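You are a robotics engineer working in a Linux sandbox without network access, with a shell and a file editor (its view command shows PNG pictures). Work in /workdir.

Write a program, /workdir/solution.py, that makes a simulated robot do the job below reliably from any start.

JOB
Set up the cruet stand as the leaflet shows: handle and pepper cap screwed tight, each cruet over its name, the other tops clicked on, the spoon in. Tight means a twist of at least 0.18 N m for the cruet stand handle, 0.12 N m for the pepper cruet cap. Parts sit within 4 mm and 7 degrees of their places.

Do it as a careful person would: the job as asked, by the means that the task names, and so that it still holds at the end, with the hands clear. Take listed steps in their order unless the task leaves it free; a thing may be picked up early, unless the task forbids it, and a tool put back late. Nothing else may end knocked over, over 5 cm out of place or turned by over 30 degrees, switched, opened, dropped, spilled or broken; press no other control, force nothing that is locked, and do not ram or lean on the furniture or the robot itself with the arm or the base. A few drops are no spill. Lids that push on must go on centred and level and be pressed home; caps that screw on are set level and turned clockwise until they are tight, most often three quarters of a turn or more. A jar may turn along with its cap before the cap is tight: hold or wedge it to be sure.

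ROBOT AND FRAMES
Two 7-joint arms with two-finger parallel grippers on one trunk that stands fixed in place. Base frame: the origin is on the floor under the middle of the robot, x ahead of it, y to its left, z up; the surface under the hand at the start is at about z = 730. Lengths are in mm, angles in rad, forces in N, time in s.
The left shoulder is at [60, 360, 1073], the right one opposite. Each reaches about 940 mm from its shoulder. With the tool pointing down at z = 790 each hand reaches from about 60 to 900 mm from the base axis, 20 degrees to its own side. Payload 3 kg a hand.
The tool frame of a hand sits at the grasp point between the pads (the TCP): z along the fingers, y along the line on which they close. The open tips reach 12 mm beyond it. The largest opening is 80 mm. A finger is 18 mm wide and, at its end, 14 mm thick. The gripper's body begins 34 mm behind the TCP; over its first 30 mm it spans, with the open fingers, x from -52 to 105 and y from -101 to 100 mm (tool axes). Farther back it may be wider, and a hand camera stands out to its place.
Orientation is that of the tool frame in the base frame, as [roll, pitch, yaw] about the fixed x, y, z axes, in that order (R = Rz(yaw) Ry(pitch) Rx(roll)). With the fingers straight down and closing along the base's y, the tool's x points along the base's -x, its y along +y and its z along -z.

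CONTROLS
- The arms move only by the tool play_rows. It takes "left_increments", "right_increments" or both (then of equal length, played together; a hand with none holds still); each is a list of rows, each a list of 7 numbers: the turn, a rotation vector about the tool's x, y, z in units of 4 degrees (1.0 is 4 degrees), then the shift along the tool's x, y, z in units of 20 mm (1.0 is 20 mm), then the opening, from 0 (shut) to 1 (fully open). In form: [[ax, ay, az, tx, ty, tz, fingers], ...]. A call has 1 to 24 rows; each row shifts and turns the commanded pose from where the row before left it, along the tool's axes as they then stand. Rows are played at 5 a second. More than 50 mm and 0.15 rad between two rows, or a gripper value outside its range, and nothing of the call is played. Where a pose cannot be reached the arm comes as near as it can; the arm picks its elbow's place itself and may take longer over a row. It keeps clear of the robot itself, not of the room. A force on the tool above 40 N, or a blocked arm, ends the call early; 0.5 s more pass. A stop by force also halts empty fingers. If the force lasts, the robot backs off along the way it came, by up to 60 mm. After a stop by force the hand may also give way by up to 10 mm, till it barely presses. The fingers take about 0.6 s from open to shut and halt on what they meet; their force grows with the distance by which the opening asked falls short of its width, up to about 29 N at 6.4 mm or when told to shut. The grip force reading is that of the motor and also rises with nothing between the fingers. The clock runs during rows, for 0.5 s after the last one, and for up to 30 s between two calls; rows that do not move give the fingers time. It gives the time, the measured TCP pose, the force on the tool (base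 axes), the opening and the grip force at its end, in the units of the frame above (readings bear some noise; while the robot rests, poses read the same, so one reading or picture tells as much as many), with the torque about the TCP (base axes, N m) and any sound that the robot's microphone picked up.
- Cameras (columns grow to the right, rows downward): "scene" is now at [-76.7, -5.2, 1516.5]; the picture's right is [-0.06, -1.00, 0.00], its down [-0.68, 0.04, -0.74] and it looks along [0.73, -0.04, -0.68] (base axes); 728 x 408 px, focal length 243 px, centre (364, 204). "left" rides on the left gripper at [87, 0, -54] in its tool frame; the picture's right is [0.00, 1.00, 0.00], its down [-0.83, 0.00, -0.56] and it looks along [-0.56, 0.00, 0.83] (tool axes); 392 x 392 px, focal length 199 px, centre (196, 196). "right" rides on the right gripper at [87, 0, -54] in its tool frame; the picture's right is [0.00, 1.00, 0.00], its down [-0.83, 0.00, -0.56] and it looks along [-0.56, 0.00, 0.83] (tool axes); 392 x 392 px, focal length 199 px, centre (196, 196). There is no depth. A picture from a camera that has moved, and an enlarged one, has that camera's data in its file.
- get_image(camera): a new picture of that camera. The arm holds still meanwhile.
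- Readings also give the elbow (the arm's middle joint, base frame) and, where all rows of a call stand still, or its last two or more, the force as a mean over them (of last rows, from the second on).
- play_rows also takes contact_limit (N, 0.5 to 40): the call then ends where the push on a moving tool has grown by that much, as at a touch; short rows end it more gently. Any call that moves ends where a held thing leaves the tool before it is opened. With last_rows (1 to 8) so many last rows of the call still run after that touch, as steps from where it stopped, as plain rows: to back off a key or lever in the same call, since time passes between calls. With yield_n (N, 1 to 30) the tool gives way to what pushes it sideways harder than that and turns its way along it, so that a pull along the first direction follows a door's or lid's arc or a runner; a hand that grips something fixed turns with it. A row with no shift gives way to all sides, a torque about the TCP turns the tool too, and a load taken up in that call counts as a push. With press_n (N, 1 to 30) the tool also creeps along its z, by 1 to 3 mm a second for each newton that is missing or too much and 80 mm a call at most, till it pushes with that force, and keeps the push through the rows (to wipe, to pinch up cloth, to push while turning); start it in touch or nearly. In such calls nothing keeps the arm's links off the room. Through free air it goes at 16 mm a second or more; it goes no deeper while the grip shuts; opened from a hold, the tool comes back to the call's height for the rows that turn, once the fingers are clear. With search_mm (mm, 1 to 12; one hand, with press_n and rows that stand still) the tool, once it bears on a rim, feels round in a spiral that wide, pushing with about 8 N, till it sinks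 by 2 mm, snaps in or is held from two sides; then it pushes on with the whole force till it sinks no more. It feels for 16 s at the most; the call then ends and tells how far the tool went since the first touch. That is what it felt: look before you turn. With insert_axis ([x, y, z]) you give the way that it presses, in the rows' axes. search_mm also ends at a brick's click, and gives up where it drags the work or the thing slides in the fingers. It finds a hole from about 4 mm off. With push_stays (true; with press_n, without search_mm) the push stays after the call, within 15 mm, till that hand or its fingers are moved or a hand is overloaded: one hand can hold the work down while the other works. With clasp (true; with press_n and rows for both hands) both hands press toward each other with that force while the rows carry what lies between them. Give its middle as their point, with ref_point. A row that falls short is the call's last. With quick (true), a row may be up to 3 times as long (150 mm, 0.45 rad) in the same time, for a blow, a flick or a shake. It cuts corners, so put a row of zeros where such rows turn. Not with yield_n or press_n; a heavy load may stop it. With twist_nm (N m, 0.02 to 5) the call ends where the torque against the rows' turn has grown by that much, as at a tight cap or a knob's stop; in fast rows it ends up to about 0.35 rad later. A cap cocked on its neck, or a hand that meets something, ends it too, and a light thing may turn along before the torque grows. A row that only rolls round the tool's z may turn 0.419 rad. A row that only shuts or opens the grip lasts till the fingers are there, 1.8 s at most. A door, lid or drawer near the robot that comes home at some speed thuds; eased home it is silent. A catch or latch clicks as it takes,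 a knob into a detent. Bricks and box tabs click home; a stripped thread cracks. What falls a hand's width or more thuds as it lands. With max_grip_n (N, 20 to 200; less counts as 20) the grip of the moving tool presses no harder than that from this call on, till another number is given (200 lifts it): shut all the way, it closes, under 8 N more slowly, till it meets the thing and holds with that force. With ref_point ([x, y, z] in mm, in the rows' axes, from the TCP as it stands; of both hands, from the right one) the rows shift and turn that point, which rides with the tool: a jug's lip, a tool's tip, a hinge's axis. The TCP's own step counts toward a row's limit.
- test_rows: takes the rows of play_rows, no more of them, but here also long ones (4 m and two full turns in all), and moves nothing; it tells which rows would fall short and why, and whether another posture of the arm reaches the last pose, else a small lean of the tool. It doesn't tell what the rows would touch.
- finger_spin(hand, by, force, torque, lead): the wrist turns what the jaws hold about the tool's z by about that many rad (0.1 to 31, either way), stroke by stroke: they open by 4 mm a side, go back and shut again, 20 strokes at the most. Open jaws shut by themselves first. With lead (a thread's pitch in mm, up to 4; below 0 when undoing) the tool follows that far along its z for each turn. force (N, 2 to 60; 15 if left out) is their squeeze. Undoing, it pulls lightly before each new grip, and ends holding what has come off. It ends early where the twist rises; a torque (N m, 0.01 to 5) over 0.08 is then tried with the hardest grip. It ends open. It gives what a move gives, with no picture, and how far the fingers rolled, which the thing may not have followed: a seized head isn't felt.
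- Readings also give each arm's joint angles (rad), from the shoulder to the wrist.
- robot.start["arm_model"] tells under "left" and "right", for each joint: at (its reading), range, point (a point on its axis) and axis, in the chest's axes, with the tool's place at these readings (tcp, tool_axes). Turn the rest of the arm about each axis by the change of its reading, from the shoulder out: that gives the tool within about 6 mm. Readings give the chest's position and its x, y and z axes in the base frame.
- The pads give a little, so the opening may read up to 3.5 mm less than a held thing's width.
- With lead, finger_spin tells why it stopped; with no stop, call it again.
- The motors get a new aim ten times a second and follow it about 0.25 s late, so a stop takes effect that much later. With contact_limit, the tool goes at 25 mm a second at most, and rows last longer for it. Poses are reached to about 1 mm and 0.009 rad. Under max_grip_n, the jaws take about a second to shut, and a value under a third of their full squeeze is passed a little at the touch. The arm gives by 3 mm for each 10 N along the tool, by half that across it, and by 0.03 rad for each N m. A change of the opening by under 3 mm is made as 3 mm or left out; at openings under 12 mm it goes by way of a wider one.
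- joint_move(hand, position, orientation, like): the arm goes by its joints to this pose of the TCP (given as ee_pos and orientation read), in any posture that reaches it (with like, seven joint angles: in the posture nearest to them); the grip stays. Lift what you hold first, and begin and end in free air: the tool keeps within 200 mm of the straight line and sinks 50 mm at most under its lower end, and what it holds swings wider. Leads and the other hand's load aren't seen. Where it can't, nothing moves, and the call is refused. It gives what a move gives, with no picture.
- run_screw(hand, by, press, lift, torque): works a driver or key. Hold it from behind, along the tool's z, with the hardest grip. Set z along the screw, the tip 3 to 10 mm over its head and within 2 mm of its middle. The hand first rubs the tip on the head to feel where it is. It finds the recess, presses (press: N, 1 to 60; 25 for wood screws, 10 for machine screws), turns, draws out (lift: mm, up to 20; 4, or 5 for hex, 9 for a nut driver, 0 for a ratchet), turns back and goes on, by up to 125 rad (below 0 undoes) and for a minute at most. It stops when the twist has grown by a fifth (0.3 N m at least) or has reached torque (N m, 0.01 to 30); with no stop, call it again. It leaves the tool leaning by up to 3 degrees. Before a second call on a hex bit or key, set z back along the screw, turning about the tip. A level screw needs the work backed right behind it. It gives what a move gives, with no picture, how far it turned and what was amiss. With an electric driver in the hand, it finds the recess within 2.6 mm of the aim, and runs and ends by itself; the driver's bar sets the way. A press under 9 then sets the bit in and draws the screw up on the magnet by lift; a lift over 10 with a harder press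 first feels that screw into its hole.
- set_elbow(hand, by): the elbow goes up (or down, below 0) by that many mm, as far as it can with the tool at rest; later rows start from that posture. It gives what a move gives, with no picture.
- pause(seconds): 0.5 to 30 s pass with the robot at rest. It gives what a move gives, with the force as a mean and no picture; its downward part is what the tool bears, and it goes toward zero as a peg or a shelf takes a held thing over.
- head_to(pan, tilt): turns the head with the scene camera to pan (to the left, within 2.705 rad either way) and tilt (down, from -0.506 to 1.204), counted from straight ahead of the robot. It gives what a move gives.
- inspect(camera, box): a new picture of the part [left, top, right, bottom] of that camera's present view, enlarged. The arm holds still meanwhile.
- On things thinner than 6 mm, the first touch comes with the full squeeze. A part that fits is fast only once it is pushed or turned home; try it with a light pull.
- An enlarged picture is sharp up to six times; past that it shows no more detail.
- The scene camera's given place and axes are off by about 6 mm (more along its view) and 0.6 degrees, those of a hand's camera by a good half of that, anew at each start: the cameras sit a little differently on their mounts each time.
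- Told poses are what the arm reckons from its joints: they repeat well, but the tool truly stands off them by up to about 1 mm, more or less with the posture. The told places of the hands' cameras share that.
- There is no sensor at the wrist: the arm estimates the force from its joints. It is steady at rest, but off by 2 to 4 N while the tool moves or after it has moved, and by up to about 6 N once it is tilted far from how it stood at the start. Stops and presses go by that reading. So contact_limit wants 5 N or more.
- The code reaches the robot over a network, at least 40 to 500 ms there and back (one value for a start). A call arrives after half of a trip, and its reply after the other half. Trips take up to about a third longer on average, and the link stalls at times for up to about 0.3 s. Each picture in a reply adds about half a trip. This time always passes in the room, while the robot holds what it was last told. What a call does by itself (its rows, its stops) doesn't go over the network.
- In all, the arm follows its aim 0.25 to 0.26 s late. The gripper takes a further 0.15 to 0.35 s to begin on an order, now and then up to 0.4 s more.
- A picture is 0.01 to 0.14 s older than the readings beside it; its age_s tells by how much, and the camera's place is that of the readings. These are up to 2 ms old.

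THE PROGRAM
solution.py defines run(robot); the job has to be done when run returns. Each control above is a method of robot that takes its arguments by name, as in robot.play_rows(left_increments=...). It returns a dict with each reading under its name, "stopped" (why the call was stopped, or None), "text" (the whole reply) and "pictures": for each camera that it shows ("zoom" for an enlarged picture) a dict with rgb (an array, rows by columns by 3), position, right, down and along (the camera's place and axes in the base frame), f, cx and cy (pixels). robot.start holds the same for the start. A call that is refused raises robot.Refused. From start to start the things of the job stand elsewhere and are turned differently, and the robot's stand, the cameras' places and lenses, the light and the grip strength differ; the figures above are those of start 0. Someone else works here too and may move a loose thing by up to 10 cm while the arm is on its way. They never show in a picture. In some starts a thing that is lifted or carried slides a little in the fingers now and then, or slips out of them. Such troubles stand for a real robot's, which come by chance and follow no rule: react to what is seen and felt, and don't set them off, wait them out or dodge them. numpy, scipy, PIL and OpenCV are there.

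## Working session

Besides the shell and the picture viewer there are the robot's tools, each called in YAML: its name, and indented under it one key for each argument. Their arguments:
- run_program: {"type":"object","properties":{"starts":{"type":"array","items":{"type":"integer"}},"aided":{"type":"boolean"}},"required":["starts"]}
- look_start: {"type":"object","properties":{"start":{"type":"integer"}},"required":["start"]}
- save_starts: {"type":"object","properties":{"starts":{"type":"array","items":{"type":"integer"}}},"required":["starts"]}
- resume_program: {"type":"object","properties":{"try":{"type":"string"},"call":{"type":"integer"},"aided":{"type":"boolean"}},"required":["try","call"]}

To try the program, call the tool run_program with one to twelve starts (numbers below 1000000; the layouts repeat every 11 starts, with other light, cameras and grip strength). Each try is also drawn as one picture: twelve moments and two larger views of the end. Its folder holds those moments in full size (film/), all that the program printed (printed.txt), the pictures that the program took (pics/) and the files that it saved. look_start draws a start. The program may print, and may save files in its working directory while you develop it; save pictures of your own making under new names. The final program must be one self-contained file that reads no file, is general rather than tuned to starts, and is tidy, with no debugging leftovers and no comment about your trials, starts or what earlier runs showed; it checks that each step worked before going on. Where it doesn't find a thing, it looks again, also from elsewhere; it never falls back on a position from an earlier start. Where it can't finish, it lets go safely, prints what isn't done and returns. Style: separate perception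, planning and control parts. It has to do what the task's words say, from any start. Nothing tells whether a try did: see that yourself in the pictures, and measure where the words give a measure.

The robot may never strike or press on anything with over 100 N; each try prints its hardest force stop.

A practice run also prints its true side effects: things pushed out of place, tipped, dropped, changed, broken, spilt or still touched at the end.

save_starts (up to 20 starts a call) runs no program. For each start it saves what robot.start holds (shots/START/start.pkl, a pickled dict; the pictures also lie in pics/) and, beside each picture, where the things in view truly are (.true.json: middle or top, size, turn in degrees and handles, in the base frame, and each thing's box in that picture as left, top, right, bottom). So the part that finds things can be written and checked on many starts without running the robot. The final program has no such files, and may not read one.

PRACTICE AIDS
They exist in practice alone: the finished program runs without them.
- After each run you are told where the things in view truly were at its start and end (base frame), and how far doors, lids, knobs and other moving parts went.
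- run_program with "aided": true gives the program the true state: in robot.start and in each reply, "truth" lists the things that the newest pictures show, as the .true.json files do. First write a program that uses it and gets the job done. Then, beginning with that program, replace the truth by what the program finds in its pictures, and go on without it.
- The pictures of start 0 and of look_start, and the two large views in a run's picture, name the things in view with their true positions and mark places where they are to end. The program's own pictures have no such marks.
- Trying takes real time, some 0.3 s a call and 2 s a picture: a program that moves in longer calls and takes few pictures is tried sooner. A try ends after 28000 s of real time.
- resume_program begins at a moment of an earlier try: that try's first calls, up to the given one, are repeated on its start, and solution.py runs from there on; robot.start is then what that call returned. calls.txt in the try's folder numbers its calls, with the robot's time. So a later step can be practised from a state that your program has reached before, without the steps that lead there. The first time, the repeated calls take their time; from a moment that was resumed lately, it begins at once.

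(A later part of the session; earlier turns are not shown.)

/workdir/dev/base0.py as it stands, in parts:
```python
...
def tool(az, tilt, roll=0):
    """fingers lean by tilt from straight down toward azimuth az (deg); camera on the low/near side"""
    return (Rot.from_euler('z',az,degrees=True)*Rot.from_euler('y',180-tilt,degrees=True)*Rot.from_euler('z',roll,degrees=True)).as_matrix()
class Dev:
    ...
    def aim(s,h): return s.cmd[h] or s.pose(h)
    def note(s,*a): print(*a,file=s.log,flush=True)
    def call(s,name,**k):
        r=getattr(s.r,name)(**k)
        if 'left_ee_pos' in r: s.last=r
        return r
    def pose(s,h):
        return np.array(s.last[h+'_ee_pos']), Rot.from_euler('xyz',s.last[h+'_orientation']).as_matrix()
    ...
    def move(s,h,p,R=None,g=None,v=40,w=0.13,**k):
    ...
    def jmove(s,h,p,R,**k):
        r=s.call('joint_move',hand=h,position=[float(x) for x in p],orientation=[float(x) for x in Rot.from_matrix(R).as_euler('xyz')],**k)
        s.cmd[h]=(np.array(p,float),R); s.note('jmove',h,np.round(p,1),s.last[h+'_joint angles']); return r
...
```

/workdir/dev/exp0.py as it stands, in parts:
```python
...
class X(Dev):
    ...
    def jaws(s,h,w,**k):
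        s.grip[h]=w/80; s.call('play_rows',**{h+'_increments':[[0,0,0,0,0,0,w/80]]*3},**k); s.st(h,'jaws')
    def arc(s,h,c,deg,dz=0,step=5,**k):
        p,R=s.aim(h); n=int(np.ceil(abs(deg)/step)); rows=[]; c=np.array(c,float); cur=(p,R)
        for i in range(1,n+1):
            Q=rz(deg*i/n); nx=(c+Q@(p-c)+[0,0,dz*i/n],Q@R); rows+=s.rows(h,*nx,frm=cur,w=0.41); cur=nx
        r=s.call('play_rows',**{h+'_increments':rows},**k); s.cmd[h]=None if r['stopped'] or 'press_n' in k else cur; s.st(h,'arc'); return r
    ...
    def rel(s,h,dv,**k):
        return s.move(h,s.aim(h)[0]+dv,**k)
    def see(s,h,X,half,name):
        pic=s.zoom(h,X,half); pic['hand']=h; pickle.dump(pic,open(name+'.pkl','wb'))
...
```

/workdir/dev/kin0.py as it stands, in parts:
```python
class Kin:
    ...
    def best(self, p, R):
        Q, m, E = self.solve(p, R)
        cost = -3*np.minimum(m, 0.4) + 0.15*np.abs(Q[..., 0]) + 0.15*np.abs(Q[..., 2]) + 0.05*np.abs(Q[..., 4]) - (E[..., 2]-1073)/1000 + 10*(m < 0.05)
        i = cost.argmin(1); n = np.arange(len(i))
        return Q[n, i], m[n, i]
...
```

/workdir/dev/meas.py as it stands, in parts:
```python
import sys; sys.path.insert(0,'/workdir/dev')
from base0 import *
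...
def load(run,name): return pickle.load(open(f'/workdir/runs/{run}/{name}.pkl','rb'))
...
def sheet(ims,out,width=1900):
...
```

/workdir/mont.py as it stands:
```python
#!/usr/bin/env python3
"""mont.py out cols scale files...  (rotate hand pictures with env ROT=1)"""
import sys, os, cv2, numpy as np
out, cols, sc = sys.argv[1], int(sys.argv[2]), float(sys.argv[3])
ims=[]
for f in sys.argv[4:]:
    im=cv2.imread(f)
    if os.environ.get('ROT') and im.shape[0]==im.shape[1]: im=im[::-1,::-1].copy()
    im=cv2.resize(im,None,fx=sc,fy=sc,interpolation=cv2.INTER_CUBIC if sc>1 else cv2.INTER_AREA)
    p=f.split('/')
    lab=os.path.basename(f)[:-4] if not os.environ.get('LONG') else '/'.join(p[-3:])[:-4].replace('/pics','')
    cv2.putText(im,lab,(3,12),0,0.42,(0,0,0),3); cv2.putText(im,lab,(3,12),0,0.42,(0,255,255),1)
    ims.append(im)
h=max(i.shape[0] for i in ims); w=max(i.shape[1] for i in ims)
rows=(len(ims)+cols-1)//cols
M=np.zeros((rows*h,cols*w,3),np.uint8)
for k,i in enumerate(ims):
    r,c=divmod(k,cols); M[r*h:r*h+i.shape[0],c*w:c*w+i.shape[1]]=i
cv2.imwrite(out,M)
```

```bash
cd /workdir; cat runs/019_start0/log.txt | grep -v -e "get_image taken" -e "inspect" -e "^move" -e "^jaws" -e "^press " | awk '/^arc/ && NR>24 {next} {print}' | cut -c1-150; tail -1 runs/019_start0/calls.txt
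```

```text
jmove right [ 743.4 -215.4  990. ] [0.215, 0.536, -0.007, 1.52, 0.0, 1.087, -0.578]
   > 8 play_rows stopped in row 8 (right hand): the force on the tool changed by as much as was asked; the commanded pose now lies on the row's line, 
stopped stopped in row 8 (right hand): the force on the tool changed by as much as was asked; the commanded pose now lies on the row's line, as far al
down 8 t 265.4 right [ 630.1 -109.9  821.1] az 44.9 F [0.3, -0.4, 1.2] M [0.04, 0.23, 0.07] w 33.2 gf 28.6
[('pepper cruet', [629.0, -109.0, 777.0], 131.0, 0), ('er cruet cap', [629.0, -109.0, 821.0], 173.0, 1)]
arc 14 t 276.2 right [ 630.4 -109.2  815.2] az -129.8 F [0.1, 0.3, 8.6] M [0.13, 0.5, -0.04] w 33.2 gf 29.0
[('pepper cruet', [630.0, -109.0, 777.0], 125.0, 0), ('er cruet cap', [630.0, -109.0, 820.0], 64.0, 0)]
arc 21 t 290.2 right [ 630.2 -109.8  813.4] az -129.8 F [-1.2, -1.0, 11.8] M [0.13, 0.05, 0.0] w 33.6 gf 29.4
[('pepper cruet', [630.0, -109.0, 777.0], 124.0, 0), ('er cruet cap', [630.0, -109.0, 819.0], -46.0, 0)]
arc 28 t 304.2 right [ 631.6 -109.3  813.4] az -130.2 F [-0.3, 0.0, 8.5] M [0.12, 0.02, -0.01] w 33.6 gf 29.0
[('pepper cruet', [630.0, -110.0, 777.0], 122.0, 0), ('er cruet cap', [630.0, -110.0, 818.0], -156.0, 0)]
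arc 35 t 317.8 right [ 632.6 -110.7  812.4] az -129.9 F [0.7, -1.7, 12.3] M [-0.07, 0.0, 0.0] w 32.8 gf 29.0
[('pepper cruet', [631.0, -111.0, 777.0], 89.0, 0), ('er cruet cap', [631.0, -111.0, 817.0], 94.0, 0)]
arc 42 t 330.9 right [ 630.4 -109.2  811.5] az -129.9 F [-1.5, -1.9, 11.1] M [0.11, 0.01, -0.05] w 33.6 gf 29.6
[('pepper cruet', [628.0, -111.0, 777.0], -10.0, 0), ('er cruet cap', [628.0, -111.0, 817.0], -16.0, 0)]
--- press 10
gripped 48 t 342.5 right [ 630.4 -110.4  810.7] az -20.0 F [0.9, -1.2, 1.0] M [0.34, 0.1, -0.01] w 33.6 gf 29.2
pressed 50 t 346.0 right [ 630.9 -110.1  810.6] az -20.0 F [-0.8, -1.8, 9.3] M [0.32, 0.17, 0.0] w 33.6 gf 29.1
arc 51 t 348.0 right [ 631.2 -109.8  810.6] az -27.7 F [-0.1, -0.9, 9.6] M [0.08, 0.22, -0.01] w 33.6 gf 28.9
rest 52 t 349.8 right [ 631.2 -109.7  810.6] az -27.8 F [0.0, -0.9, 10.1] M [0.11, 0.21, -0.03] w 33.6 gf 28.6
arc 53 t 351.7 right [ 631.4 -109.7  810.6] az -35.8 F [-0.6, -0.8, 10.5] M [0.23, 0.05, 0.04] w 33.6 gf 28.8
rest 54 t 353.5 right [ 631.4 -109.7  810.6] az -35.9 F [-0.7, -0.6, 10.4] M [0.18, 0.04, 0.02] w 33.6 gf 28.9
arc 55 t 355.5 right [ 631.7 -109.7  810.6] az -43.9 F [0.5, -0.8, 11.1] M [-0.06, 0.23, -0.06] w 33.6 gf 29.2
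rest 56 t 357.2 right [ 631.7 -109.8  810.6] az -43.9 F [1.0, 0.8, 9.1] M [0.0, 0.21, -0.09] w 33.6 gf 28.8
eased 58 t 361.4 right [ 630.5 -110.2  810.6] az -43.9 F [-0.4, -0.8, 2.7] M [0.09, 0.09, -0.09] w 33.6 gf 28.9
open 60 t 364.9 right [ 630.5 -110.2  810.6] az -43.9 F [0.0, -0.8, 0.3] M [0.13, 0.13, -0.08] w 43.6 gf 0.0
[('pepper cruet', [631.0, -106.0, 777.0], -34.0, 0), ('er cruet cap', [631.0, -106.0, 817.0], -40.0, 0)]
--- press 15
gripped 65 t 371.5 right [ 630.4 -109.9  811.1] az -19.9 F [0.1, 0.2, 0.2] M [0.12, 0.14, 0.03] w 33.6 gf 28.8
pressed 67 t 375.1 right [ 631.2 -109.7  811.2] az -20.0 F [-1.9, -1.4, 14.0] M [0.11, 0.2, 0.03] w 33.6 gf 28.9
rest 69 t 378.8 right [ 631.5 -109.   811. ] az -28.1 F [1.1, -0.6, 13.9] M [0.11, 0.15, -0.05] w 33.6 gf 29.1
rest 71 t 382.6 right [ 632.1 -109.1  811. ] az -35.9 F [0.7, -0.9, 15.0] M [0.13, 0.22, -0.03] w 33.6 gf 29.2
rest 73 t 386.4 right [ 631.7 -109.5  811. ] az -43.7 F [1.3, -1.1, 14.4] M [0.22, 0.06, -0.09] w 33.6 gf 28.8
eased 75 t 390.6 right [ 630.5 -109.5  811.3] az -43.7 F [0.1, -1.0, 0.3] M [0.26, 0.1, -0.05] w 33.6 gf 29.3
open 77 t 394.1 right [ 630.5 -109.6  810.2] az -43.7 F [0.4, -1.3, 0.4] M [0.31, 0.11, -0.05] w 43.6 gf 0.0
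[('pepper cruet', [629.0, -109.0, 777.0], -52.0, 0), ('er cruet cap', [629.0, -109.0, 817.0], -63.0, 0)]
--- press 20
gripped 82 t 400.6 right [ 630.8 -109.8  811.3] az -20.2 F [-0.4, -0.3, 0.2] M [0.15, 0.01, -0.01] w 33.2 gf 29.2
pressed 84 t 404.1 right [ 632.1 -109.5  810.9] az -20.3 F [-3.9, -1.7, 20.3] M [0.01, 0.12, 0.01] w 33.2 gf 29.4
rest 86 t 407.9 right [ 632.3 -109.2  810.8] az -28.4 F [-1.2, -1.9, 20.3] M [0.22, 0.04, 0.01] w 33.2 gf 29.3
rest 88 t 411.6 right [ 632.3 -108.9  810.8] az -36.3 F [-1.1, -1.4, 18.8] M [0.17, 0.03, 0.06] w 33.2 gf 28.9
rest 90 t 415.3 right [ 632.8 -108.8  810.6] az -44.2 F [-2.4, -0.6, 21.4] M [0.35, 0.05, 0.04] w 33.2 gf 29.1
eased 92 t 419.4 right [ 630.8 -110.5  810.7] az -44.3 F [0.9, -1.1, 0.6] M [0.25, 0.18, 0.08] w 33.2 gf 29.1
open 94 t 423.0 right [ 630.8 -110.5  810.7] az -44.3 F [1.0, -0.8, 0.5] M [0.23, 0.14, 0.09] w 44.4 gf 0.0
[('pepper cruet', [629.0, -110.0, 777.0], -62.0, 0), ('er cruet cap', [629.0, -110.0, 816.0], -88.0, 0)]
--- press 25
gripped 99 t 429.4 right [ 630.4 -110.3  811.4] az -20.0 F [-1.3, -0.4, 0.5] M [0.16, 0.03, 0.05] w 33.6 gf 28.9
pressed 101 t 432.9 right [ 631.8 -110.   811. ] az -20.0 F [-4.7, -3.3, 24.7] M [0.03, 0.08, 0.02] w 33.6 gf 29.4
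rest 103 t 436.7 right [ 632.3 -109.4  810.7] az -27.6 F [-2.6, -0.7, 24.2] M [-0.19, 0.07, 0.04] w 33.6 gf 28.9
rest 105 t 440.4 right [ 633.1 -108.6  810.2] az -36.0 F [-1.9, -0.9, 24.0] M [0.07, 0.11, 0.11] w 33.6 gf 28.6
rest 107 t 444.2 right [ 633.4 -108.7  810.1] az -43.8 F [-3.7, -0.3, 26.3] M [0.26, -0.07, 0.09] w 33.6 gf 28.7
eased 109 t 448.4 right [ 630.6 -110.3  810.4] az -43.8 F [-1.1, -0.4, -0.1] M [0.18, -0.01, 0.06] w 33.6 gf 28.6
open 111 t 451.9 right [ 630.6 -110.3  810.4] az -43.8 F [-0.7, -0.6, -0.4] M [0.21, 0.01, 0.06] w 43.6 gf 0.7
[('pepper cruet', [626.0, -113.0, 777.0], -67.0, 0), ('er cruet cap', [627.0, -113.0, 816.0], -113.0, 0)]
--- press 25
gripped 116 t 458.4 right [ 629.9 -109.6  811. ] az -19.9 F [-1.3, 0.4, 0.4] M [0.1, -0.03, -0.01] w 33.6 gf 29.1
pressed 118 t 461.9 right [ 631.2 -109.6  810.7] az -20.0 F [-5.8, -2.4, 23.7] M [-0.01, 0.07, -0.01] w 33.6 gf 29.0
rest 120 t 465.6 right [ 632.2 -108.7  810.3] az -28.1 F [-2.6, -2.7, 25.1] M [0.15, 0.13, -0.04] w 33.6 gf 28.8
rest 122 t 469.3 right [ 633.  -108.3  810. ] az -35.8 F [-4.3, -1.9, 24.8] M [0.32, -0.17, -0.11] w 33.6 gf 29.1
rest 124 t 473.3 right [ 633.4 -108.3  809.8] az -44.0 F [-1.9, -2.1, 26.3] M [0.38, -0.1, 0.05] w 33.6 gf 28.7
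eased 126 t 477.4 right [ 631.2 -109.9  810. ] az -43.9 F [0.2, -1.2, -1.1] M [0.22, 0.05, -0.03] w 33.6 gf 29.1
open 128 t 480.9 right [ 631.  -109.9  809.7] az -43.9 F [-0.2, -1.2, -1.8] M [0.2, 0.03, -0.04] w 44.0 gf 0.1
[('pepper cruet', [626.0, -112.0, 777.0], -68.0, 0), ('er cruet cap', [626.0, -112.0, 816.0], -133.0, 0)]
256 485.6 s play_rows
```

```bash
cd /workdir; cat > tmp/k.py <<'E'
import sys,pickle; sys.path.insert(0,'dev')
from base0 import *
exec(open('dev/kin0.py').read())
np.set_printoptions(precision=2,suppress=True,linewidth=200)
st=pickle.load(open('shots/0/start.pkl','rb')); K=Kin(st,'left'); print(K.range)
for z in (900,960):
  for tilt in (90,105,120):
    for az in (-90,-60,-30):
        q,m=K.best([600,-40,z],tool(az,tilt,0)); print(z,tilt,az,q[0],m.round(2))
E
python3 tmp/k.py; sed -n 143,152p runs/019_start0/calls.txt | tr '\n' ';'; grep -n "" runs/019_start0/log.txt | sed -n 18,34p | cut -c1-120
```

```text
[[-2.86  2.86]
 [-1.73  1.73]
 [-2.86  2.86]
 [ 0.1   3.04]
 [-2.86  2.86]
 [-0.58  3.12]
 [-3.65  2.08]]
900 90 -90 [-0.09  0.78  0.53  1.9   1.66  1.11 -2.68] [0.95]
900 90 -60 [ 0.01  0.64  0.5   2.1   2.44  1.04 -3.08] [0.43]
900 90 -30 [ 1.88  1.29 -1.17  2.1  -2.67  0.8  -2.28] [0.19]
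900 105 -90 [-0.02  0.88  0.41  1.84  1.77  1.43 -2.76] [0.85]
900 105 -60 [ 0.17  0.72  0.3   2.1   2.47  1.45 -3.08] [0.4]
900 105 -30 [ 1.77  1.21 -1.01  2.11 -2.43  1.15 -2.52] [0.44]
900 120 -90 [ 0.23  0.97  0.13  1.76  2.    1.85 -2.76] [0.76]
900 120 -60 [ 0.11  0.9   0.35  2.01  2.38  1.72 -3.16] [0.48]
900 120 -30 [ 1.41  1.03 -0.65  2.06 -2.46  1.66 -2.76] [0.4]
960 90 -90 [-0.14  0.65  0.58  1.95  1.67  1.1  -2.6 ] [1.05]
960 90 -60 [-0.02  0.49  0.55  2.14  2.45  0.97 -3.  ] [0.41]
960 90 -30 [ 1.82  0.92 -1.15  2.16 -2.81  0.84 -2.52] [0.05]
960 105 -90 [ 0.09  0.7   0.29  1.92  1.88  1.49 -2.68] [0.97]
960 105 -60 [-0.01  0.6   0.5   2.16  2.44  1.32 -3.08] [0.42]
960 105 -30 [-1.21 -1.33  1.92  2.14 -2.44  0.96 -2.36] [0.4]
960 120 -90 [ 0.34  0.81  0.    1.86  2.11  1.89 -2.68] [0.75]
960 120 -60 [-0.03  0.77  0.49  2.09  2.37  1.62 -3.16] [0.48]
960 120 -30 [ 1.62  1.01 -0.88  2.13 -2.42  1.5  -2.68] [0.44]
143 285.4 s play_rows;144 286.8 s play_rows;145 290.2 s play_rows;146 292.5 s play_rows;147 292.7 s get_image;148 293.8 s play_rows;149 297.6 s play_rows;150 299.4 s play_rows;151 300.8 s play_rows;152 304.2 s play_rows;18:arc 14 t 276.2 right [ 630.4 -109.2  815.2] az -129.8 F [0.1, 0.3, 8.6] M [0.13, 0.5, -0.04] w 33.2 gf 29.0
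19:jaws 15 t 278.5 right [ 630.5 -109.1  815.3] az -129.9 F [1.5, -0.3, 0.5] M [0.12, 0.24, 0.01] w 44.0 gf 0.0
20:   > 16 get_image taken
21:[('pepper cruet', [630.0, -109.0, 777.0], 125.0, 0), ('er cruet cap', [630.0, -109.0, 820.0], 64.0, 0)]
22:move right [ 630.5 -109.1  825.3] err [-1.1 -0.3 -4. ] 0.0 F [0.3, -0.4, -0.4] w 44.0
23:move right [ 630.  -110.   815.7] err [ 0.7 -1.  -0.9] 0.12 F [-0.3, -0.2, 0.0] w 44.0
24:jaws 19 t 285.4 right [ 630.7 -110.5  815. ] az -20.0 F [-0.3, 0.7, -0.1] M [-0.02, 0.04, -0.02] w 33.6 gf 28.7
25:press 20 t 286.8 right [ 631.2 -110.1  814.6] az -20.0 F [-0.4, 0.8, 9.4] M [0.02, 0.08, 0.0] w 33.6 gf 29.3
26:arc 21 t 290.2 right [ 630.2 -109.8  813.4] az -129.8 F [-1.2, -1.0, 11.8] M [0.13, 0.05, 0.0] w 33.6 gf 29.4
27:jaws 22 t 292.5 right [ 629.9 -110.   813.6] az -129.8 F [-0.8, -1.1, 0.3] M [0.12, 0.02, 0.01] w 43.6 gf 0.0
28:   > 23 get_image taken
29:[('pepper cruet', [630.0, -109.0, 777.0], 124.0, 0), ('er cruet cap', [630.0, -109.0, 819.0], -46.0, 0)]
30:move right [ 629.9 -110.   823.6] err [-0.7 -1.2 -5.4] 0.08 F [-0.6, -1.7, -0.5] w 43.6
31:move right [ 630.  -110.   814.5] err [-0.5  0.5  0.4] 0.31 F [0.0, -1.7, -1.0] w 43.6
32:jaws 26 t 299.4 right [ 629.7 -109.6  814.8] az -20.0 F [-0.2, -1.4, -1.0] M [0.21, 0.08, -0.02] w 33.6 gf 29.1
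33:press 27 t 300.8 right [ 630.3 -109.6  814.4] az -20.1 F [-3.3, -2.1, 11.7] M [0.14, 0.12, -0.04] w 33.6 gf 29.0
34:arc 28 t 304.2 right [ 631.6 -109.3  813.4] az -130.2 F [-0.3, 0.0, 8.5] M [0.12, 0.02, -0.01] w 33.6 gf 29.0
```

```bash
cd /workdir; cat > tmp/run.py <<'E'
def tr(d,h='scene',keys=('pepper',)):
    t=[t for t in d.call('get_image',camera=h)['truth'] if any(k in t['name'] for k in keys)]
    d.note([ (t['name'][-12:],t['centre'],t['yaw'],t['tilt']) for t in t]); return {t['name']:t for t in t}
def run(robot):
    d=X(robot); h='right'; L='left'
    d.rel(h,[0,0,30],v=10); tr(d); d.move(h,[600,-60,1010],tool(60,0)); t=tr(d)
    c=np.array(t['pepper cruet']['centre']); G=np.array([*d.pose(h)[0][:2],c[2]-35+18]); R=tool(-75,105,0)
    d.jaws(L,70); K=Kin(robot.start,L) if 'arm_model' in robot.start else None
    d.jmove(L,G-R[:,2]*150+[0,0,40],R,like=[0.05,0.62,0.4,2.05,2.15,1.4,-2.9]); d.move(L,G-R[:,2]*70); d.see(L,G+[0,0,20],70,'a')
    d.move(L,G-R[:,2]*3,v=12,contact_limit=8); d.st(L,'before'); d.jaws(L,0); d.st(h,'right'); tr(d); d.see(L,G+[0,0,20],70,'b')
    for k in range(3):
        d.call('pause',seconds=1); d.st(L,'L'); d.st(h,'R')
        r=d.call('finger_spin',hand=h,by=9.0,force=25,torque=0.22,lead=4.0); d.note(r['stopped']); d.st(L,'L'); d.st(h,'R'); tr(d)
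    d.call('get_image',camera='scene')
E
cat dev/base0.py dev/kin0.py dev/exp0.py tmp/run.py > solution.py
```

```text
(no output)
```

resume_program:
  try: "019_start0"
  call: 143
  aided: true

```text
start 0: the program ran to its end; ended at 377 s after 22 calls; force stops 0; side effects: cr pepper is still touched; picture: runs/020_start0/film.png
truly, at the start (base frame, mm): cruet stand base middle [741.0, -47.0, 782.0], turned -91.0 degrees; cruet ring frame middle [839.0, -381.0, 752.0], turned 88.0 degrees; oil cruet middle [793.0, 218.0, 784.0], turned -1.0 degrees; vinegar cruet middle [622.0, 205.0, 784.0], turned -77.0 degrees; pepper cruet middle [873.0, 84.0, 777.0], turned 131.0 degrees; mustard cruet middle [870.0, -26.0, 774.0], turned 7.0 degrees; mustard spoon middle [851.0, -253.0, 751.0], turned -92.0 degrees; cruet stand handle middle [665.0, -277.0, 749.0], turned 36.0 degrees; oil stopper middle [705.0, 306.0, 752.0], turned 164.0 degrees; vinegar stopper middle [765.0, 67.0, 752.0], turned -2.0 degrees; pepper cruet cap middle [753.0, -216.0, 755.0], turned 173.0 degrees; mustard cruet lid middle [603.0, -395.0, 750.0], turned -141.0 degrees; green baize board middle [741.0, -47.0, 758.0], turned -91.0 degrees
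truly, at the end (base frame, mm): cruet stand base middle [741.0, -44.0, 782.0], turned -92.0 degrees; cruet ring frame middle [741.0, -44.0, 797.0], turned 88.0 degrees; oil cruet middle [793.0, 218.0, 784.0], turned -1.0 degrees; vinegar cruet middle [623.0, 206.0, 784.0], turned -77.0 degrees; pepper cruet middle [600.0, -60.0, 973.0], turned -153.0 degrees; mustard cruet middle [871.0, -26.0, 774.0], turned 7.0 degrees; mustard spoon middle [851.0, -253.0, 751.0], turned -92.0 degrees; cruet stand handle middle [741.0, -44.0, 866.0], turned 86.0 degrees; oil stopper middle [705.0, 306.0, 752.0], turned 164.0 degrees; vinegar stopper middle [765.0, 68.0, 752.0], turned -2.0 degrees; pepper cruet cap middle [600.0, -61.0, 1011.0], turned 69.0 degrees; mustard cruet lid middle [603.0, -395.0, 750.0], turned -141.0 degrees; green baize board middle [741.0, -47.0, 758.0], turned -91.0 degrees
```

```bash
cd /workdir; cat runs/020_start0/log.txt | grep -v -e "get_image taken" -e "inspect" | cut -c1-420; tail -22 runs/020_start0/calls.txt | tr '\n' ';'
```

```text
move right [ 630.6 -110.3  844.9] err [-0.3  0.4  0.1] 0.11 F [0.1, -0.5, -2.8] w 33.6
[('pepper cruet', [629.0, -109.0, 807.0], 125.0, 1), ('er cruet cap', [629.0, -109.0, 850.0], 64.0, 1)]
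move right [ 600.  -60. 1010.] err [-0.2 -0.7  0. ] 0.4 F [-0.2, -0.7, -1.5] w 33.6
[('pepper cruet', [599.0, -60.0, 972.0], -155.0, 1), ('er cruet cap', [599.0, -61.0, 1016.0], 144.0, 1)]
jaws 5 t 292.4 left [ 449.7  520.  1120. ] az 0.0 F [-0.8, -0.1, -1.4] M [0.06, -0.06, 0.0] w 70.0 gf 0.0
jmove left [562.3  79.3 956.2] [-0.154, 0.499, 0.332, 2.311, 1.976, 1.548, -2.876]
move left [582.3   4.6 936.9] err [-0.4  0.3  0.2] 0.16 F [0.8, -0.6, -2.4] w 70.0
move left [599.  -57.9 954.2] err [ 0.2  0.  -0. ] 0.19 F [1.3, -2.1, -2.4] w 70.0
before 9 t 301.8 left [599.2 -57.9 954.2] az -75.1 F [1.3, -2.1, -2.4] M [-0.23, 0.22, -0.11] w 70.0 gf 0.1
jaws 10 t 303.8 left [598.7 -57.6 954.4] az -75.0 F [0.3, -2.0, -2.1] M [-0.29, 0.18, -0.13] w 37.2 gf 29.6
right 10 t 303.8 right [ 599.9  -61.1 1011.1] az 60.2 F [0.4, -0.6, -0.1] M [0.13, 0.03, -0.06] w 33.6 gf 28.8
[('pepper cruet', [600.0, -60.0, 974.0], -153.0, 2), ('er cruet cap', [599.0, -61.0, 1017.0], 144.0, 2)]
L 13 t 306.3 left [598.7 -57.6 954.1] az -75.0 F [0.6, -2.1, -2.2] M [-0.3, 0.17, -0.13] w 37.2 gf 28.6
R 13 t 306.3 right [ 599.8  -61.1 1010.9] az 60.2 F [0.4, -0.5, -0.4] M [0.14, 0.04, -0.05] w 33.6 gf 28.7
   > 14 finger_spin fingers rolled: 7.138 | strokes: 5 | stopped: the twist at the wrist rose to the torque asked for
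the twist at the wrist rose to the torque asked for
L 14 t 345.9 left [598.7 -57.6 954. ] az -75.0 F [0.8, -0.5, -1.5] M [-0.26, 0.09, -0.11] w 36.8 gf 28.6
R 14 t 345.9 right [ 601.   -61.2 1007.4] az 57.6 F [1.3, -0.7, -0.8] M [0.14, 0.24, -0.07] w 52.0 gf 0.0
[('pepper cruet', [600.0, -60.0, 973.0], -152.0, 1), ('er cruet cap', [600.0, -60.0, 1011.0], 72.0, 1)]
L 16 t 348.0 left [598.7 -57.6 954. ] az -75.0 F [0.8, -0.4, -1.5] M [-0.28, 0.06, -0.11] w 36.8 gf 28.2
R 16 t 348.0 right [ 601.   -61.2 1007.4] az 57.6 F [1.5, -0.7, -0.8] M [0.13, 0.27, -0.07] w 52.0 gf 0.1
   > 17 finger_spin fingers rolled: 0.035 | strokes: 2 | stopped: the twist at the wrist rose to the torque asked for
the twist at the wrist rose to the torque asked for
L 17 t 361.2 left [598.7 -57.6 954. ] az -74.9 F [0.7, -0.9, -0.6] M [-0.01, 0.13, -0.15] w 36.8 gf 28.1
R 17 t 361.2 right [ 601.   -60.7 1007.4] az 53.4 F [0.6, -0.7, -0.4] M [0.18, 0.2, 0.02] w 51.2 gf 0.1
[('pepper cruet', [600.0, -60.0, 973.0], -153.0, 1), ('er cruet cap', [600.0, -60.0, 1011.0], 70.0, 1)]
L 19 t 363.4 left [598.7 -57.6 954. ] az -74.9 F [0.7, -0.9, -0.7] M [-0.01, 0.13, -0.13] w 36.8 gf 27.8
R 19 t 363.4 right [ 601.   -60.7 1007.4] az 53.4 F [0.7, -0.8, -0.4] M [0.19, 0.21, 0.03] w 51.2 gf 0.0
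   > 20 finger_spin fingers rolled: 0.035 | strokes: 2 | stopped: the twist at the wrist rose to the torque asked for
the twist at the wrist rose to the torque asked for
L 20 t 376.3 left [598.8 -57.6 954.1] az -75.0 F [1.1, -1.2, -1.3] M [-0.17, 0.11, -0.17] w 36.8 gf 28.6
R 20 t 376.3 right [ 600.8  -61.1 1007.4] az 49.8 F [0.0, -0.2, -0.1] M [0.14, 0.12, 0.03] w 51.2 gf 0.1
[('pepper cruet', [600.0, -60.0, 973.0], -153.0, 1), ('er cruet cap', [600.0, -61.0, 1011.0], 69.0, 1)]
144 286.8 s play_rows;145 287.1 s get_image;146 290.3 s play_rows;147 290.7 s get_image;148 292.4 s play_rows;149 296.8 s joint_move;150 298.0 s play_rows;151 298.2 s inspect;152 301.8 s play_rows;153 303.8 s play_rows;154 304.0 s get_image;155 304.4 s inspect;156 306.3 s pause;157 345.9 s finger_spin;158 346.1 s get_image;159 348.0 s pause;160 361.2 s finger_spin;161 361.5 s get_image;162 363.4 s pause;163 376.3 s finger_spin;164 376.6 s get_image;165 376.9 s get_image;
```

```bash
cd /workdir; cat > tmp/run.py <<'E'
def tr(d,h='scene',keys=('pepper',)):
    t=[t for t in d.call('get_image',camera=h)['truth'] if any(k in t['name'] for k in keys)]
    return [(t['centre'][2],t['yaw']) for t in t]
def run(robot):
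    d=X(robot); h='right'; L='left'; d.grip[L]=0
    def rd(tag):
        r=d.call('pause',seconds=1); p,R=d.pose(h); d.note(tag,'az',np.degrees(np.arctan2(-R[0,1],R[1,1])).round(1),'R',r['right_moment'],'L',r['left_moment'],tr(d))
    rd('open'); d.jaws(h,0); rd('shut')
    for k in range(4):
        for i in range(3):
            d.arc(h,d.aim(h)[0],-3,step=1.5); rd('step')
        d.jaws(h,44); rd('open'); d.jaws(h,0)
E
cat dev/base0.py dev/kin0.py dev/exp0.py tmp/run.py > solution.py
```

```text
(no output)
```

resume_program:
  try: "020_start0"
  call: 157
  aided: true

```text
start 0: the program ran to its end; ended at 415 s after 57 calls; force stops 0; side effects: cr pepper is still touched; cr pepper top is still touched; picture: runs/021_start0/film.png
truly, at the start (base frame, mm): cruet stand base middle [741.0, -47.0, 782.0], turned -91.0 degrees; cruet ring frame middle [839.0, -381.0, 752.0], turned 88.0 degrees; oil cruet middle [793.0, 218.0, 784.0], turned -1.0 degrees; vinegar cruet middle [622.0, 205.0, 784.0], turned -77.0 degrees; pepper cruet middle [873.0, 84.0, 777.0], turned 131.0 degrees; mustard cruet middle [870.0, -26.0, 774.0], turned 7.0 degrees; mustard spoon middle [851.0, -253.0, 751.0], turned -92.0 degrees; cruet stand handle middle [665.0, -277.0, 749.0], turned 36.0 degrees; oil stopper middle [705.0, 306.0, 752.0], turned 164.0 degrees; vinegar stopper middle [765.0, 67.0, 752.0], turned -2.0 degrees; pepper cruet cap middle [753.0, -216.0, 755.0], turned 173.0 degrees; mustard cruet lid middle [603.0, -395.0, 750.0], turned -141.0 degrees; green baize board middle [741.0, -47.0, 758.0], turned -91.0 degrees
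truly, at the end (base frame, mm): cruet stand base middle [741.0, -44.0, 782.0], turned -92.0 degrees; cruet ring frame middle [741.0, -44.0, 797.0], turned 88.0 degrees; oil cruet middle [793.0, 218.0, 784.0], turned -1.0 degrees; vinegar cruet middle [623.0, 206.0, 784.0], turned -77.0 degrees; pepper cruet middle [600.0, -60.0, 973.0], turned -153.0 degrees; mustard cruet middle [871.0, -26.0, 774.0], turned 7.0 degrees; mustard spoon middle [851.0, -253.0, 751.0], turned -92.0 degrees; cruet stand handle middle [741.0, -44.0, 866.0], turned 86.0 degrees; oil stopper middle [705.0, 306.0, 752.0], turned 164.0 degrees; vinegar stopper middle [765.0, 68.0, 752.0], turned -2.0 degrees; pepper cruet cap middle [600.0, -60.0, 1011.0], turned 69.0 degrees; mustard cruet lid middle [603.0, -395.0, 750.0], turned -141.0 degrees; green baize board middle [741.0, -47.0, 758.0], turned -91.0 degrees
```

```bash
cd /workdir; cat runs/021_start0/log.txt | grep -v -e "get_image taken" -e "inspect" -e "^arc" -e "^jaws" | cut -c1-220
```

```text
open az 57.6 R [0.13, 0.25, -0.08] L [-0.27, 0.08, -0.1] [(973.0, -152.0), (1011.0, 72.0)]
shut az 57.6 R [0.12, 0.28, -0.08] L [-0.29, 0.04, -0.06] [(973.0, -152.0), (1011.0, 72.0)]
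step az 54.9 R [0.12, 0.24, 0.1] L [-0.23, 0.05, -0.35] [(973.0, -153.0), (1011.0, 69.0)]
step az 52.3 R [0.1, 0.25, 0.3] L [-0.24, -0.01, -0.49] [(973.0, -153.0), (1011.0, 69.0)]
step az 49.1 R [0.18, 0.17, 0.4] L [-0.2, -0.08, -0.55] [(973.0, -153.0), (1011.0, 68.0)]
open az 48.5 R [0.17, 0.12, 0.04] L [-0.21, -0.05, -0.04] [(973.0, -153.0), (1011.0, 69.0)]
step az 46.3 R [0.09, 0.07, 0.41] L [-0.19, -0.17, -0.31] [(973.0, -153.0), (1011.0, 69.0)]
step az 42.8 R [0.11, 0.12, 0.34] L [-0.33, -0.17, -0.26] [(973.0, -153.0), (1011.0, 69.0)]
step az 40.1 R [0.17, 0.07, 0.32] L [-0.39, -0.16, -0.24] [(973.0, -153.0), (1011.0, 69.0)]
open az 39.6 R [0.18, -0.03, 0.05] L [-0.25, -0.06, -0.12] [(973.0, -153.0), (1011.0, 69.0)]
step az 37.0 R [0.3, 0.13, 0.23] L [-0.27, -0.15, -0.31] [(973.0, -153.0), (1011.0, 69.0)]
step az 33.7 R [0.16, 0.21, 0.26] L [-0.37, -0.12, -0.41] [(973.0, -153.0), (1011.0, 69.0)]
step az 30.8 R [0.34, 0.21, 0.2] L [-0.25, 0.04, -0.32] [(973.0, -153.0), (1011.0, 69.0)]
open az 30.3 R [0.25, 0.09, 0.02] L [-0.19, -0.12, -0.47] [(973.0, -153.0), (1011.0, 69.0)]
step az 27.7 R [0.31, 0.04, 0.17] L [-0.31, -0.1, -0.47] [(973.0, -153.0), (1011.0, 69.0)]
step az 24.9 R [0.26, 0.18, 0.21] L [-0.35, 0.01, -0.5] [(973.0, -153.0), (1011.0, 69.0)]
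step az 22.2 R [0.33, 0.21, 0.43] L [-0.42, 0.2, -0.59] [(973.0, -154.0), (1011.0, 68.0)]
open az 21.2 R [0.24, 0.1, -0.01] L [-0.24, 0.06, -0.06] [(973.0, -153.0), (1011.0, 69.0)]
```

```bash
cd /workdir; cat > tmp/m.py <<'E'
import sys,glob; sys.path.insert(0,'/workdir/dev')
from meas import *
ims=[]
for f in ['005_start0/side_oil_cruet','005_start0/side_vinegar_cruet','005_start0/side_pepper_cruet','005_start0/side_mustard_cruet','006_start0/side_oil_cruet','006_start0/side_pepper_cruet','006_start0/side_cap','005_start0/side_pepper_cruet_cap','006_start0/side_base','006_start0/side_frame','006_start0/side_lid','006_start0/side_handle']:
    p=pickle.load(open('runs/'+f+'.pkl','rb')); im=np.ascontiguousarray(p['rgb'][...,::-1]); cv2.putText(im,f,(3,12),0,0.45,(0,255,255),1); ims.append(im)
sheet(ims,'tmp/a.png',1600)
E
python3 tmp/m.py; ls runs/004_start2/pics runs/004_start4/pics | head -30
```

```text
runs/004_start2/pics:
000_left.json
000_left.png
000_right.json
000_right.png
000_scene.json
000_scene.png
005_scene.json
005_scene.png
006_zoom.json
006_zoom.png
007_zoom.json
007_zoom.png

runs/004_start4/pics:
000_left.json
000_left.png
000_right.json
000_right.png
000_scene.json
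000_scene.png
005_scene.json
005_scene.png
006_zoom.json
006_zoom.png
007_zoom.json
007_zoom.png
```

View /workdir/tmp/a.png

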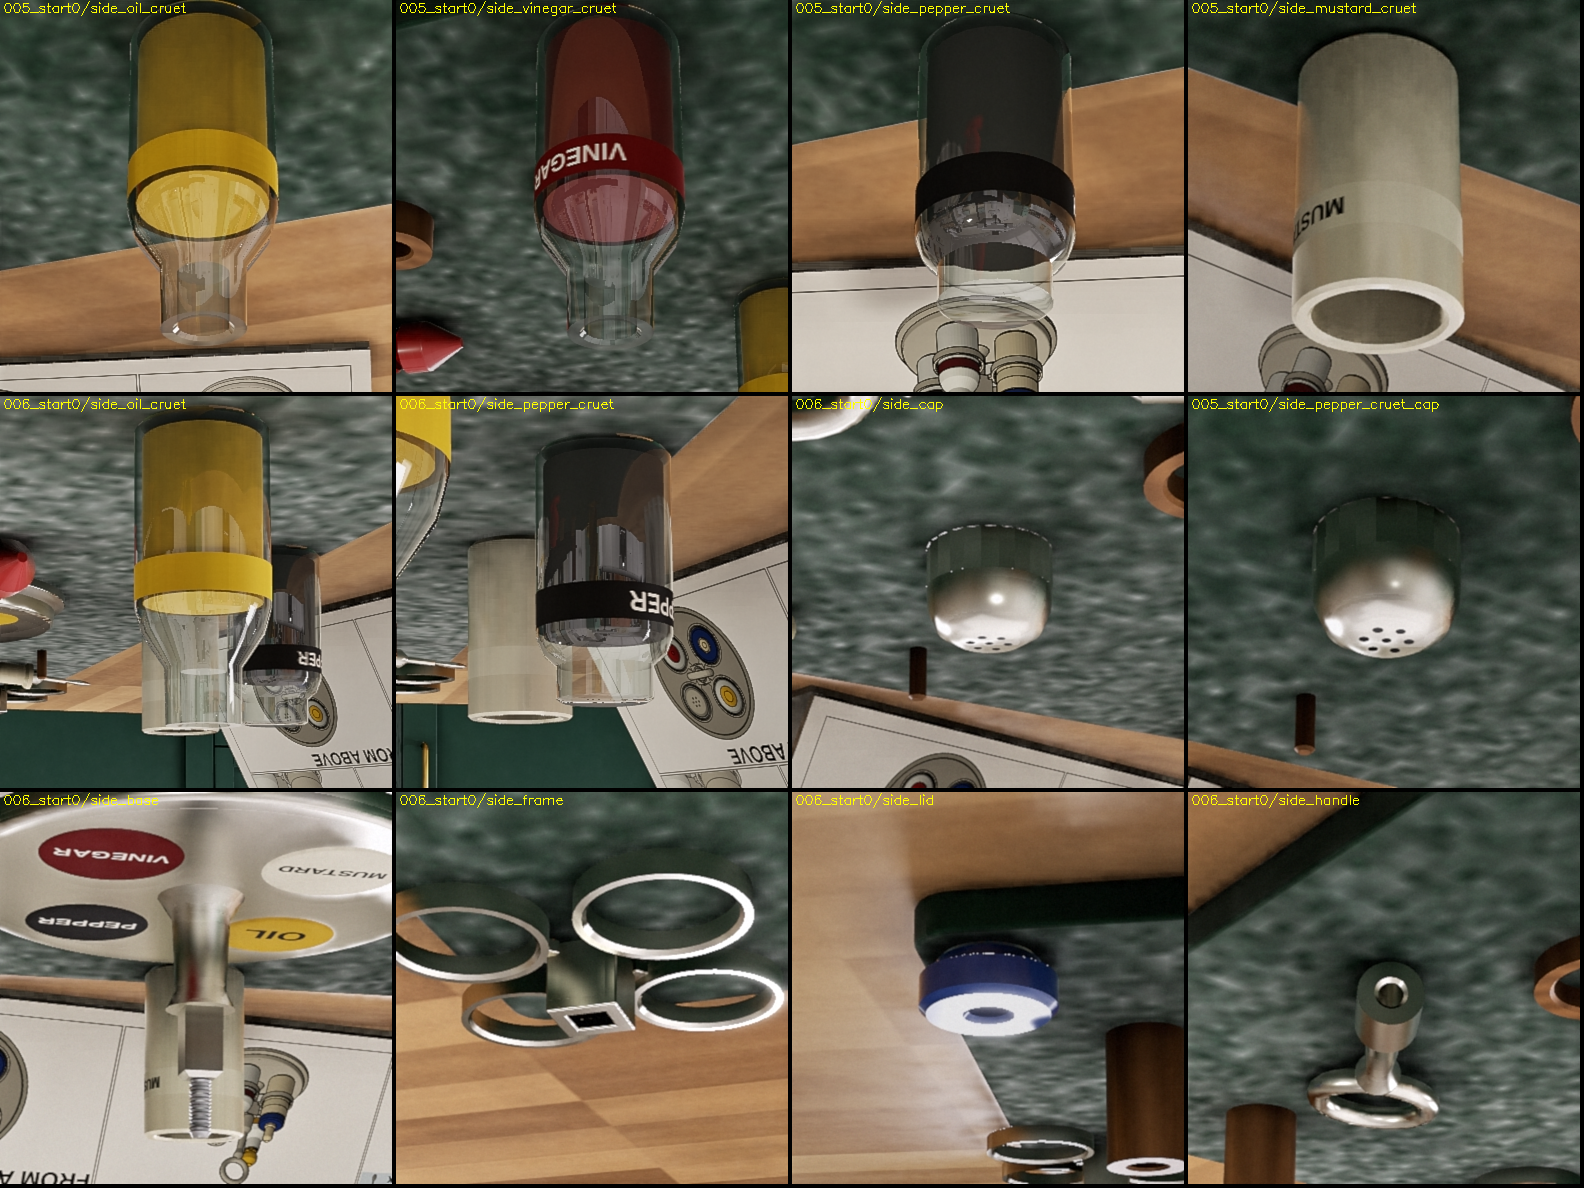

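```bash
cd /workdir; LONG=1 python3 mont.py tmp/a.png 6 0.8 $(for i in 1 2 3 4 5 6 7 8 9 10 12 14; do echo shots/$i/pics/000_left.png shots/$i/pics/000_right.png; done); python3 - <<'E'
import pickle,numpy as np
for i in range(20):
    s=pickle.load(open(f'/workdir/shots/{i}/start.pkl','rb')); print(i,np.round(s['left_ee_pos']),np.round(s['right_ee_pos']),np.round(s['chest position']),[round(s['pictures'][c]['f'],1) for c in ('left','right')], s['left_orientation'][2])
E
```

```text
0 [ 526.  252. 1061.] [ 652. -221. 1047.] [  -0.   -0. 1073.] [199.0, 199.0] 3.14
1 [ 503.  296. 1006.] [ 510. -184.  984.] [  -0.   -0. 1073.] [199.0, 199.0] 3.138
2 [ 522.  281. 1051.] [ 549. -104. 1022.] [  -0.   -0. 1073.] [199.0, 199.0] 3.141
3 [556. 303. 998.] [ 509. -123. 1091.] [  -0.    0. 1073.] [199.0, 199.0] 3.142
4 [ 475.  281. 1041.] [ 538. -116. 1083.] [   0.   -0. 1073.] [199.0, 199.0] -3.142
5 [ 461.  329. 1046.] [ 646. -196. 1052.] [  -0.   -0. 1073.] [199.0, 199.0] -3.141
6 [ 512.  294. 1041.] [ 575. -172. 1062.] [   0.   -0. 1073.] [199.0, 199.0] -3.141
7 [ 556.  252. 1048.] [ 492. -209. 1052.] [  -0.    0. 1073.] [199.0, 199.0] -3.141
8 [469. 245. 992.] [ 587. -158. 1077.] [   0.   -0. 1073.] [199.0, 199.0] -3.141
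9 [ 500.  181. 1051.] [ 600. -302. 1080.] [  -0.    0. 1073.] [199.0, 199.0] -3.142
10 [ 625.  183. 1076.] [ 577. -300. 1033.] [   0.    0. 1073.] [199.0, 199.0] 3.141
11 [ 574.  276. 1001.] [ 619. -250. 1029.] [   0.   -0. 1073.] [199.0, 199.0] -3.141
12 [ 577.  322. 1078.] [ 560. -148. 1091.] [  -0.    0. 1073.] [199.0, 199.0] 3.141
13 [ 568.  299. 1090.] [ 479.  -73. 1017.] [   0.    0. 1073.] [199.0, 199.0] 3.142
14 [547. 312. 989.] [ 617. -223. 1022.] [  -0.    0. 1073.] [199.0, 199.0] 3.141
15 [550. 260. 989.] [ 588. -198. 1047.] [  -0.    0. 1073.] [199.0, 199.0] -3.141
16 [ 504.  386. 1003.] [ 522. -145. 1041.] [  -0.   -0. 1073.] [199.0, 199.0] 3.142
17 [600. 321. 992.] [ 617. -131. 1087.] [   0.    0. 1073.] [199.0, 199.0] 3.141
18 [ 543.  289. 1054.] [ 638. -266. 1047.] [   0.    0. 1073.] [199.0, 199.0] -3.142
19 [ 485.  287. 1061.] [ 528. -175. 1053.] [   0.    0. 1073.] [199.0, 199.0] 3.141
```

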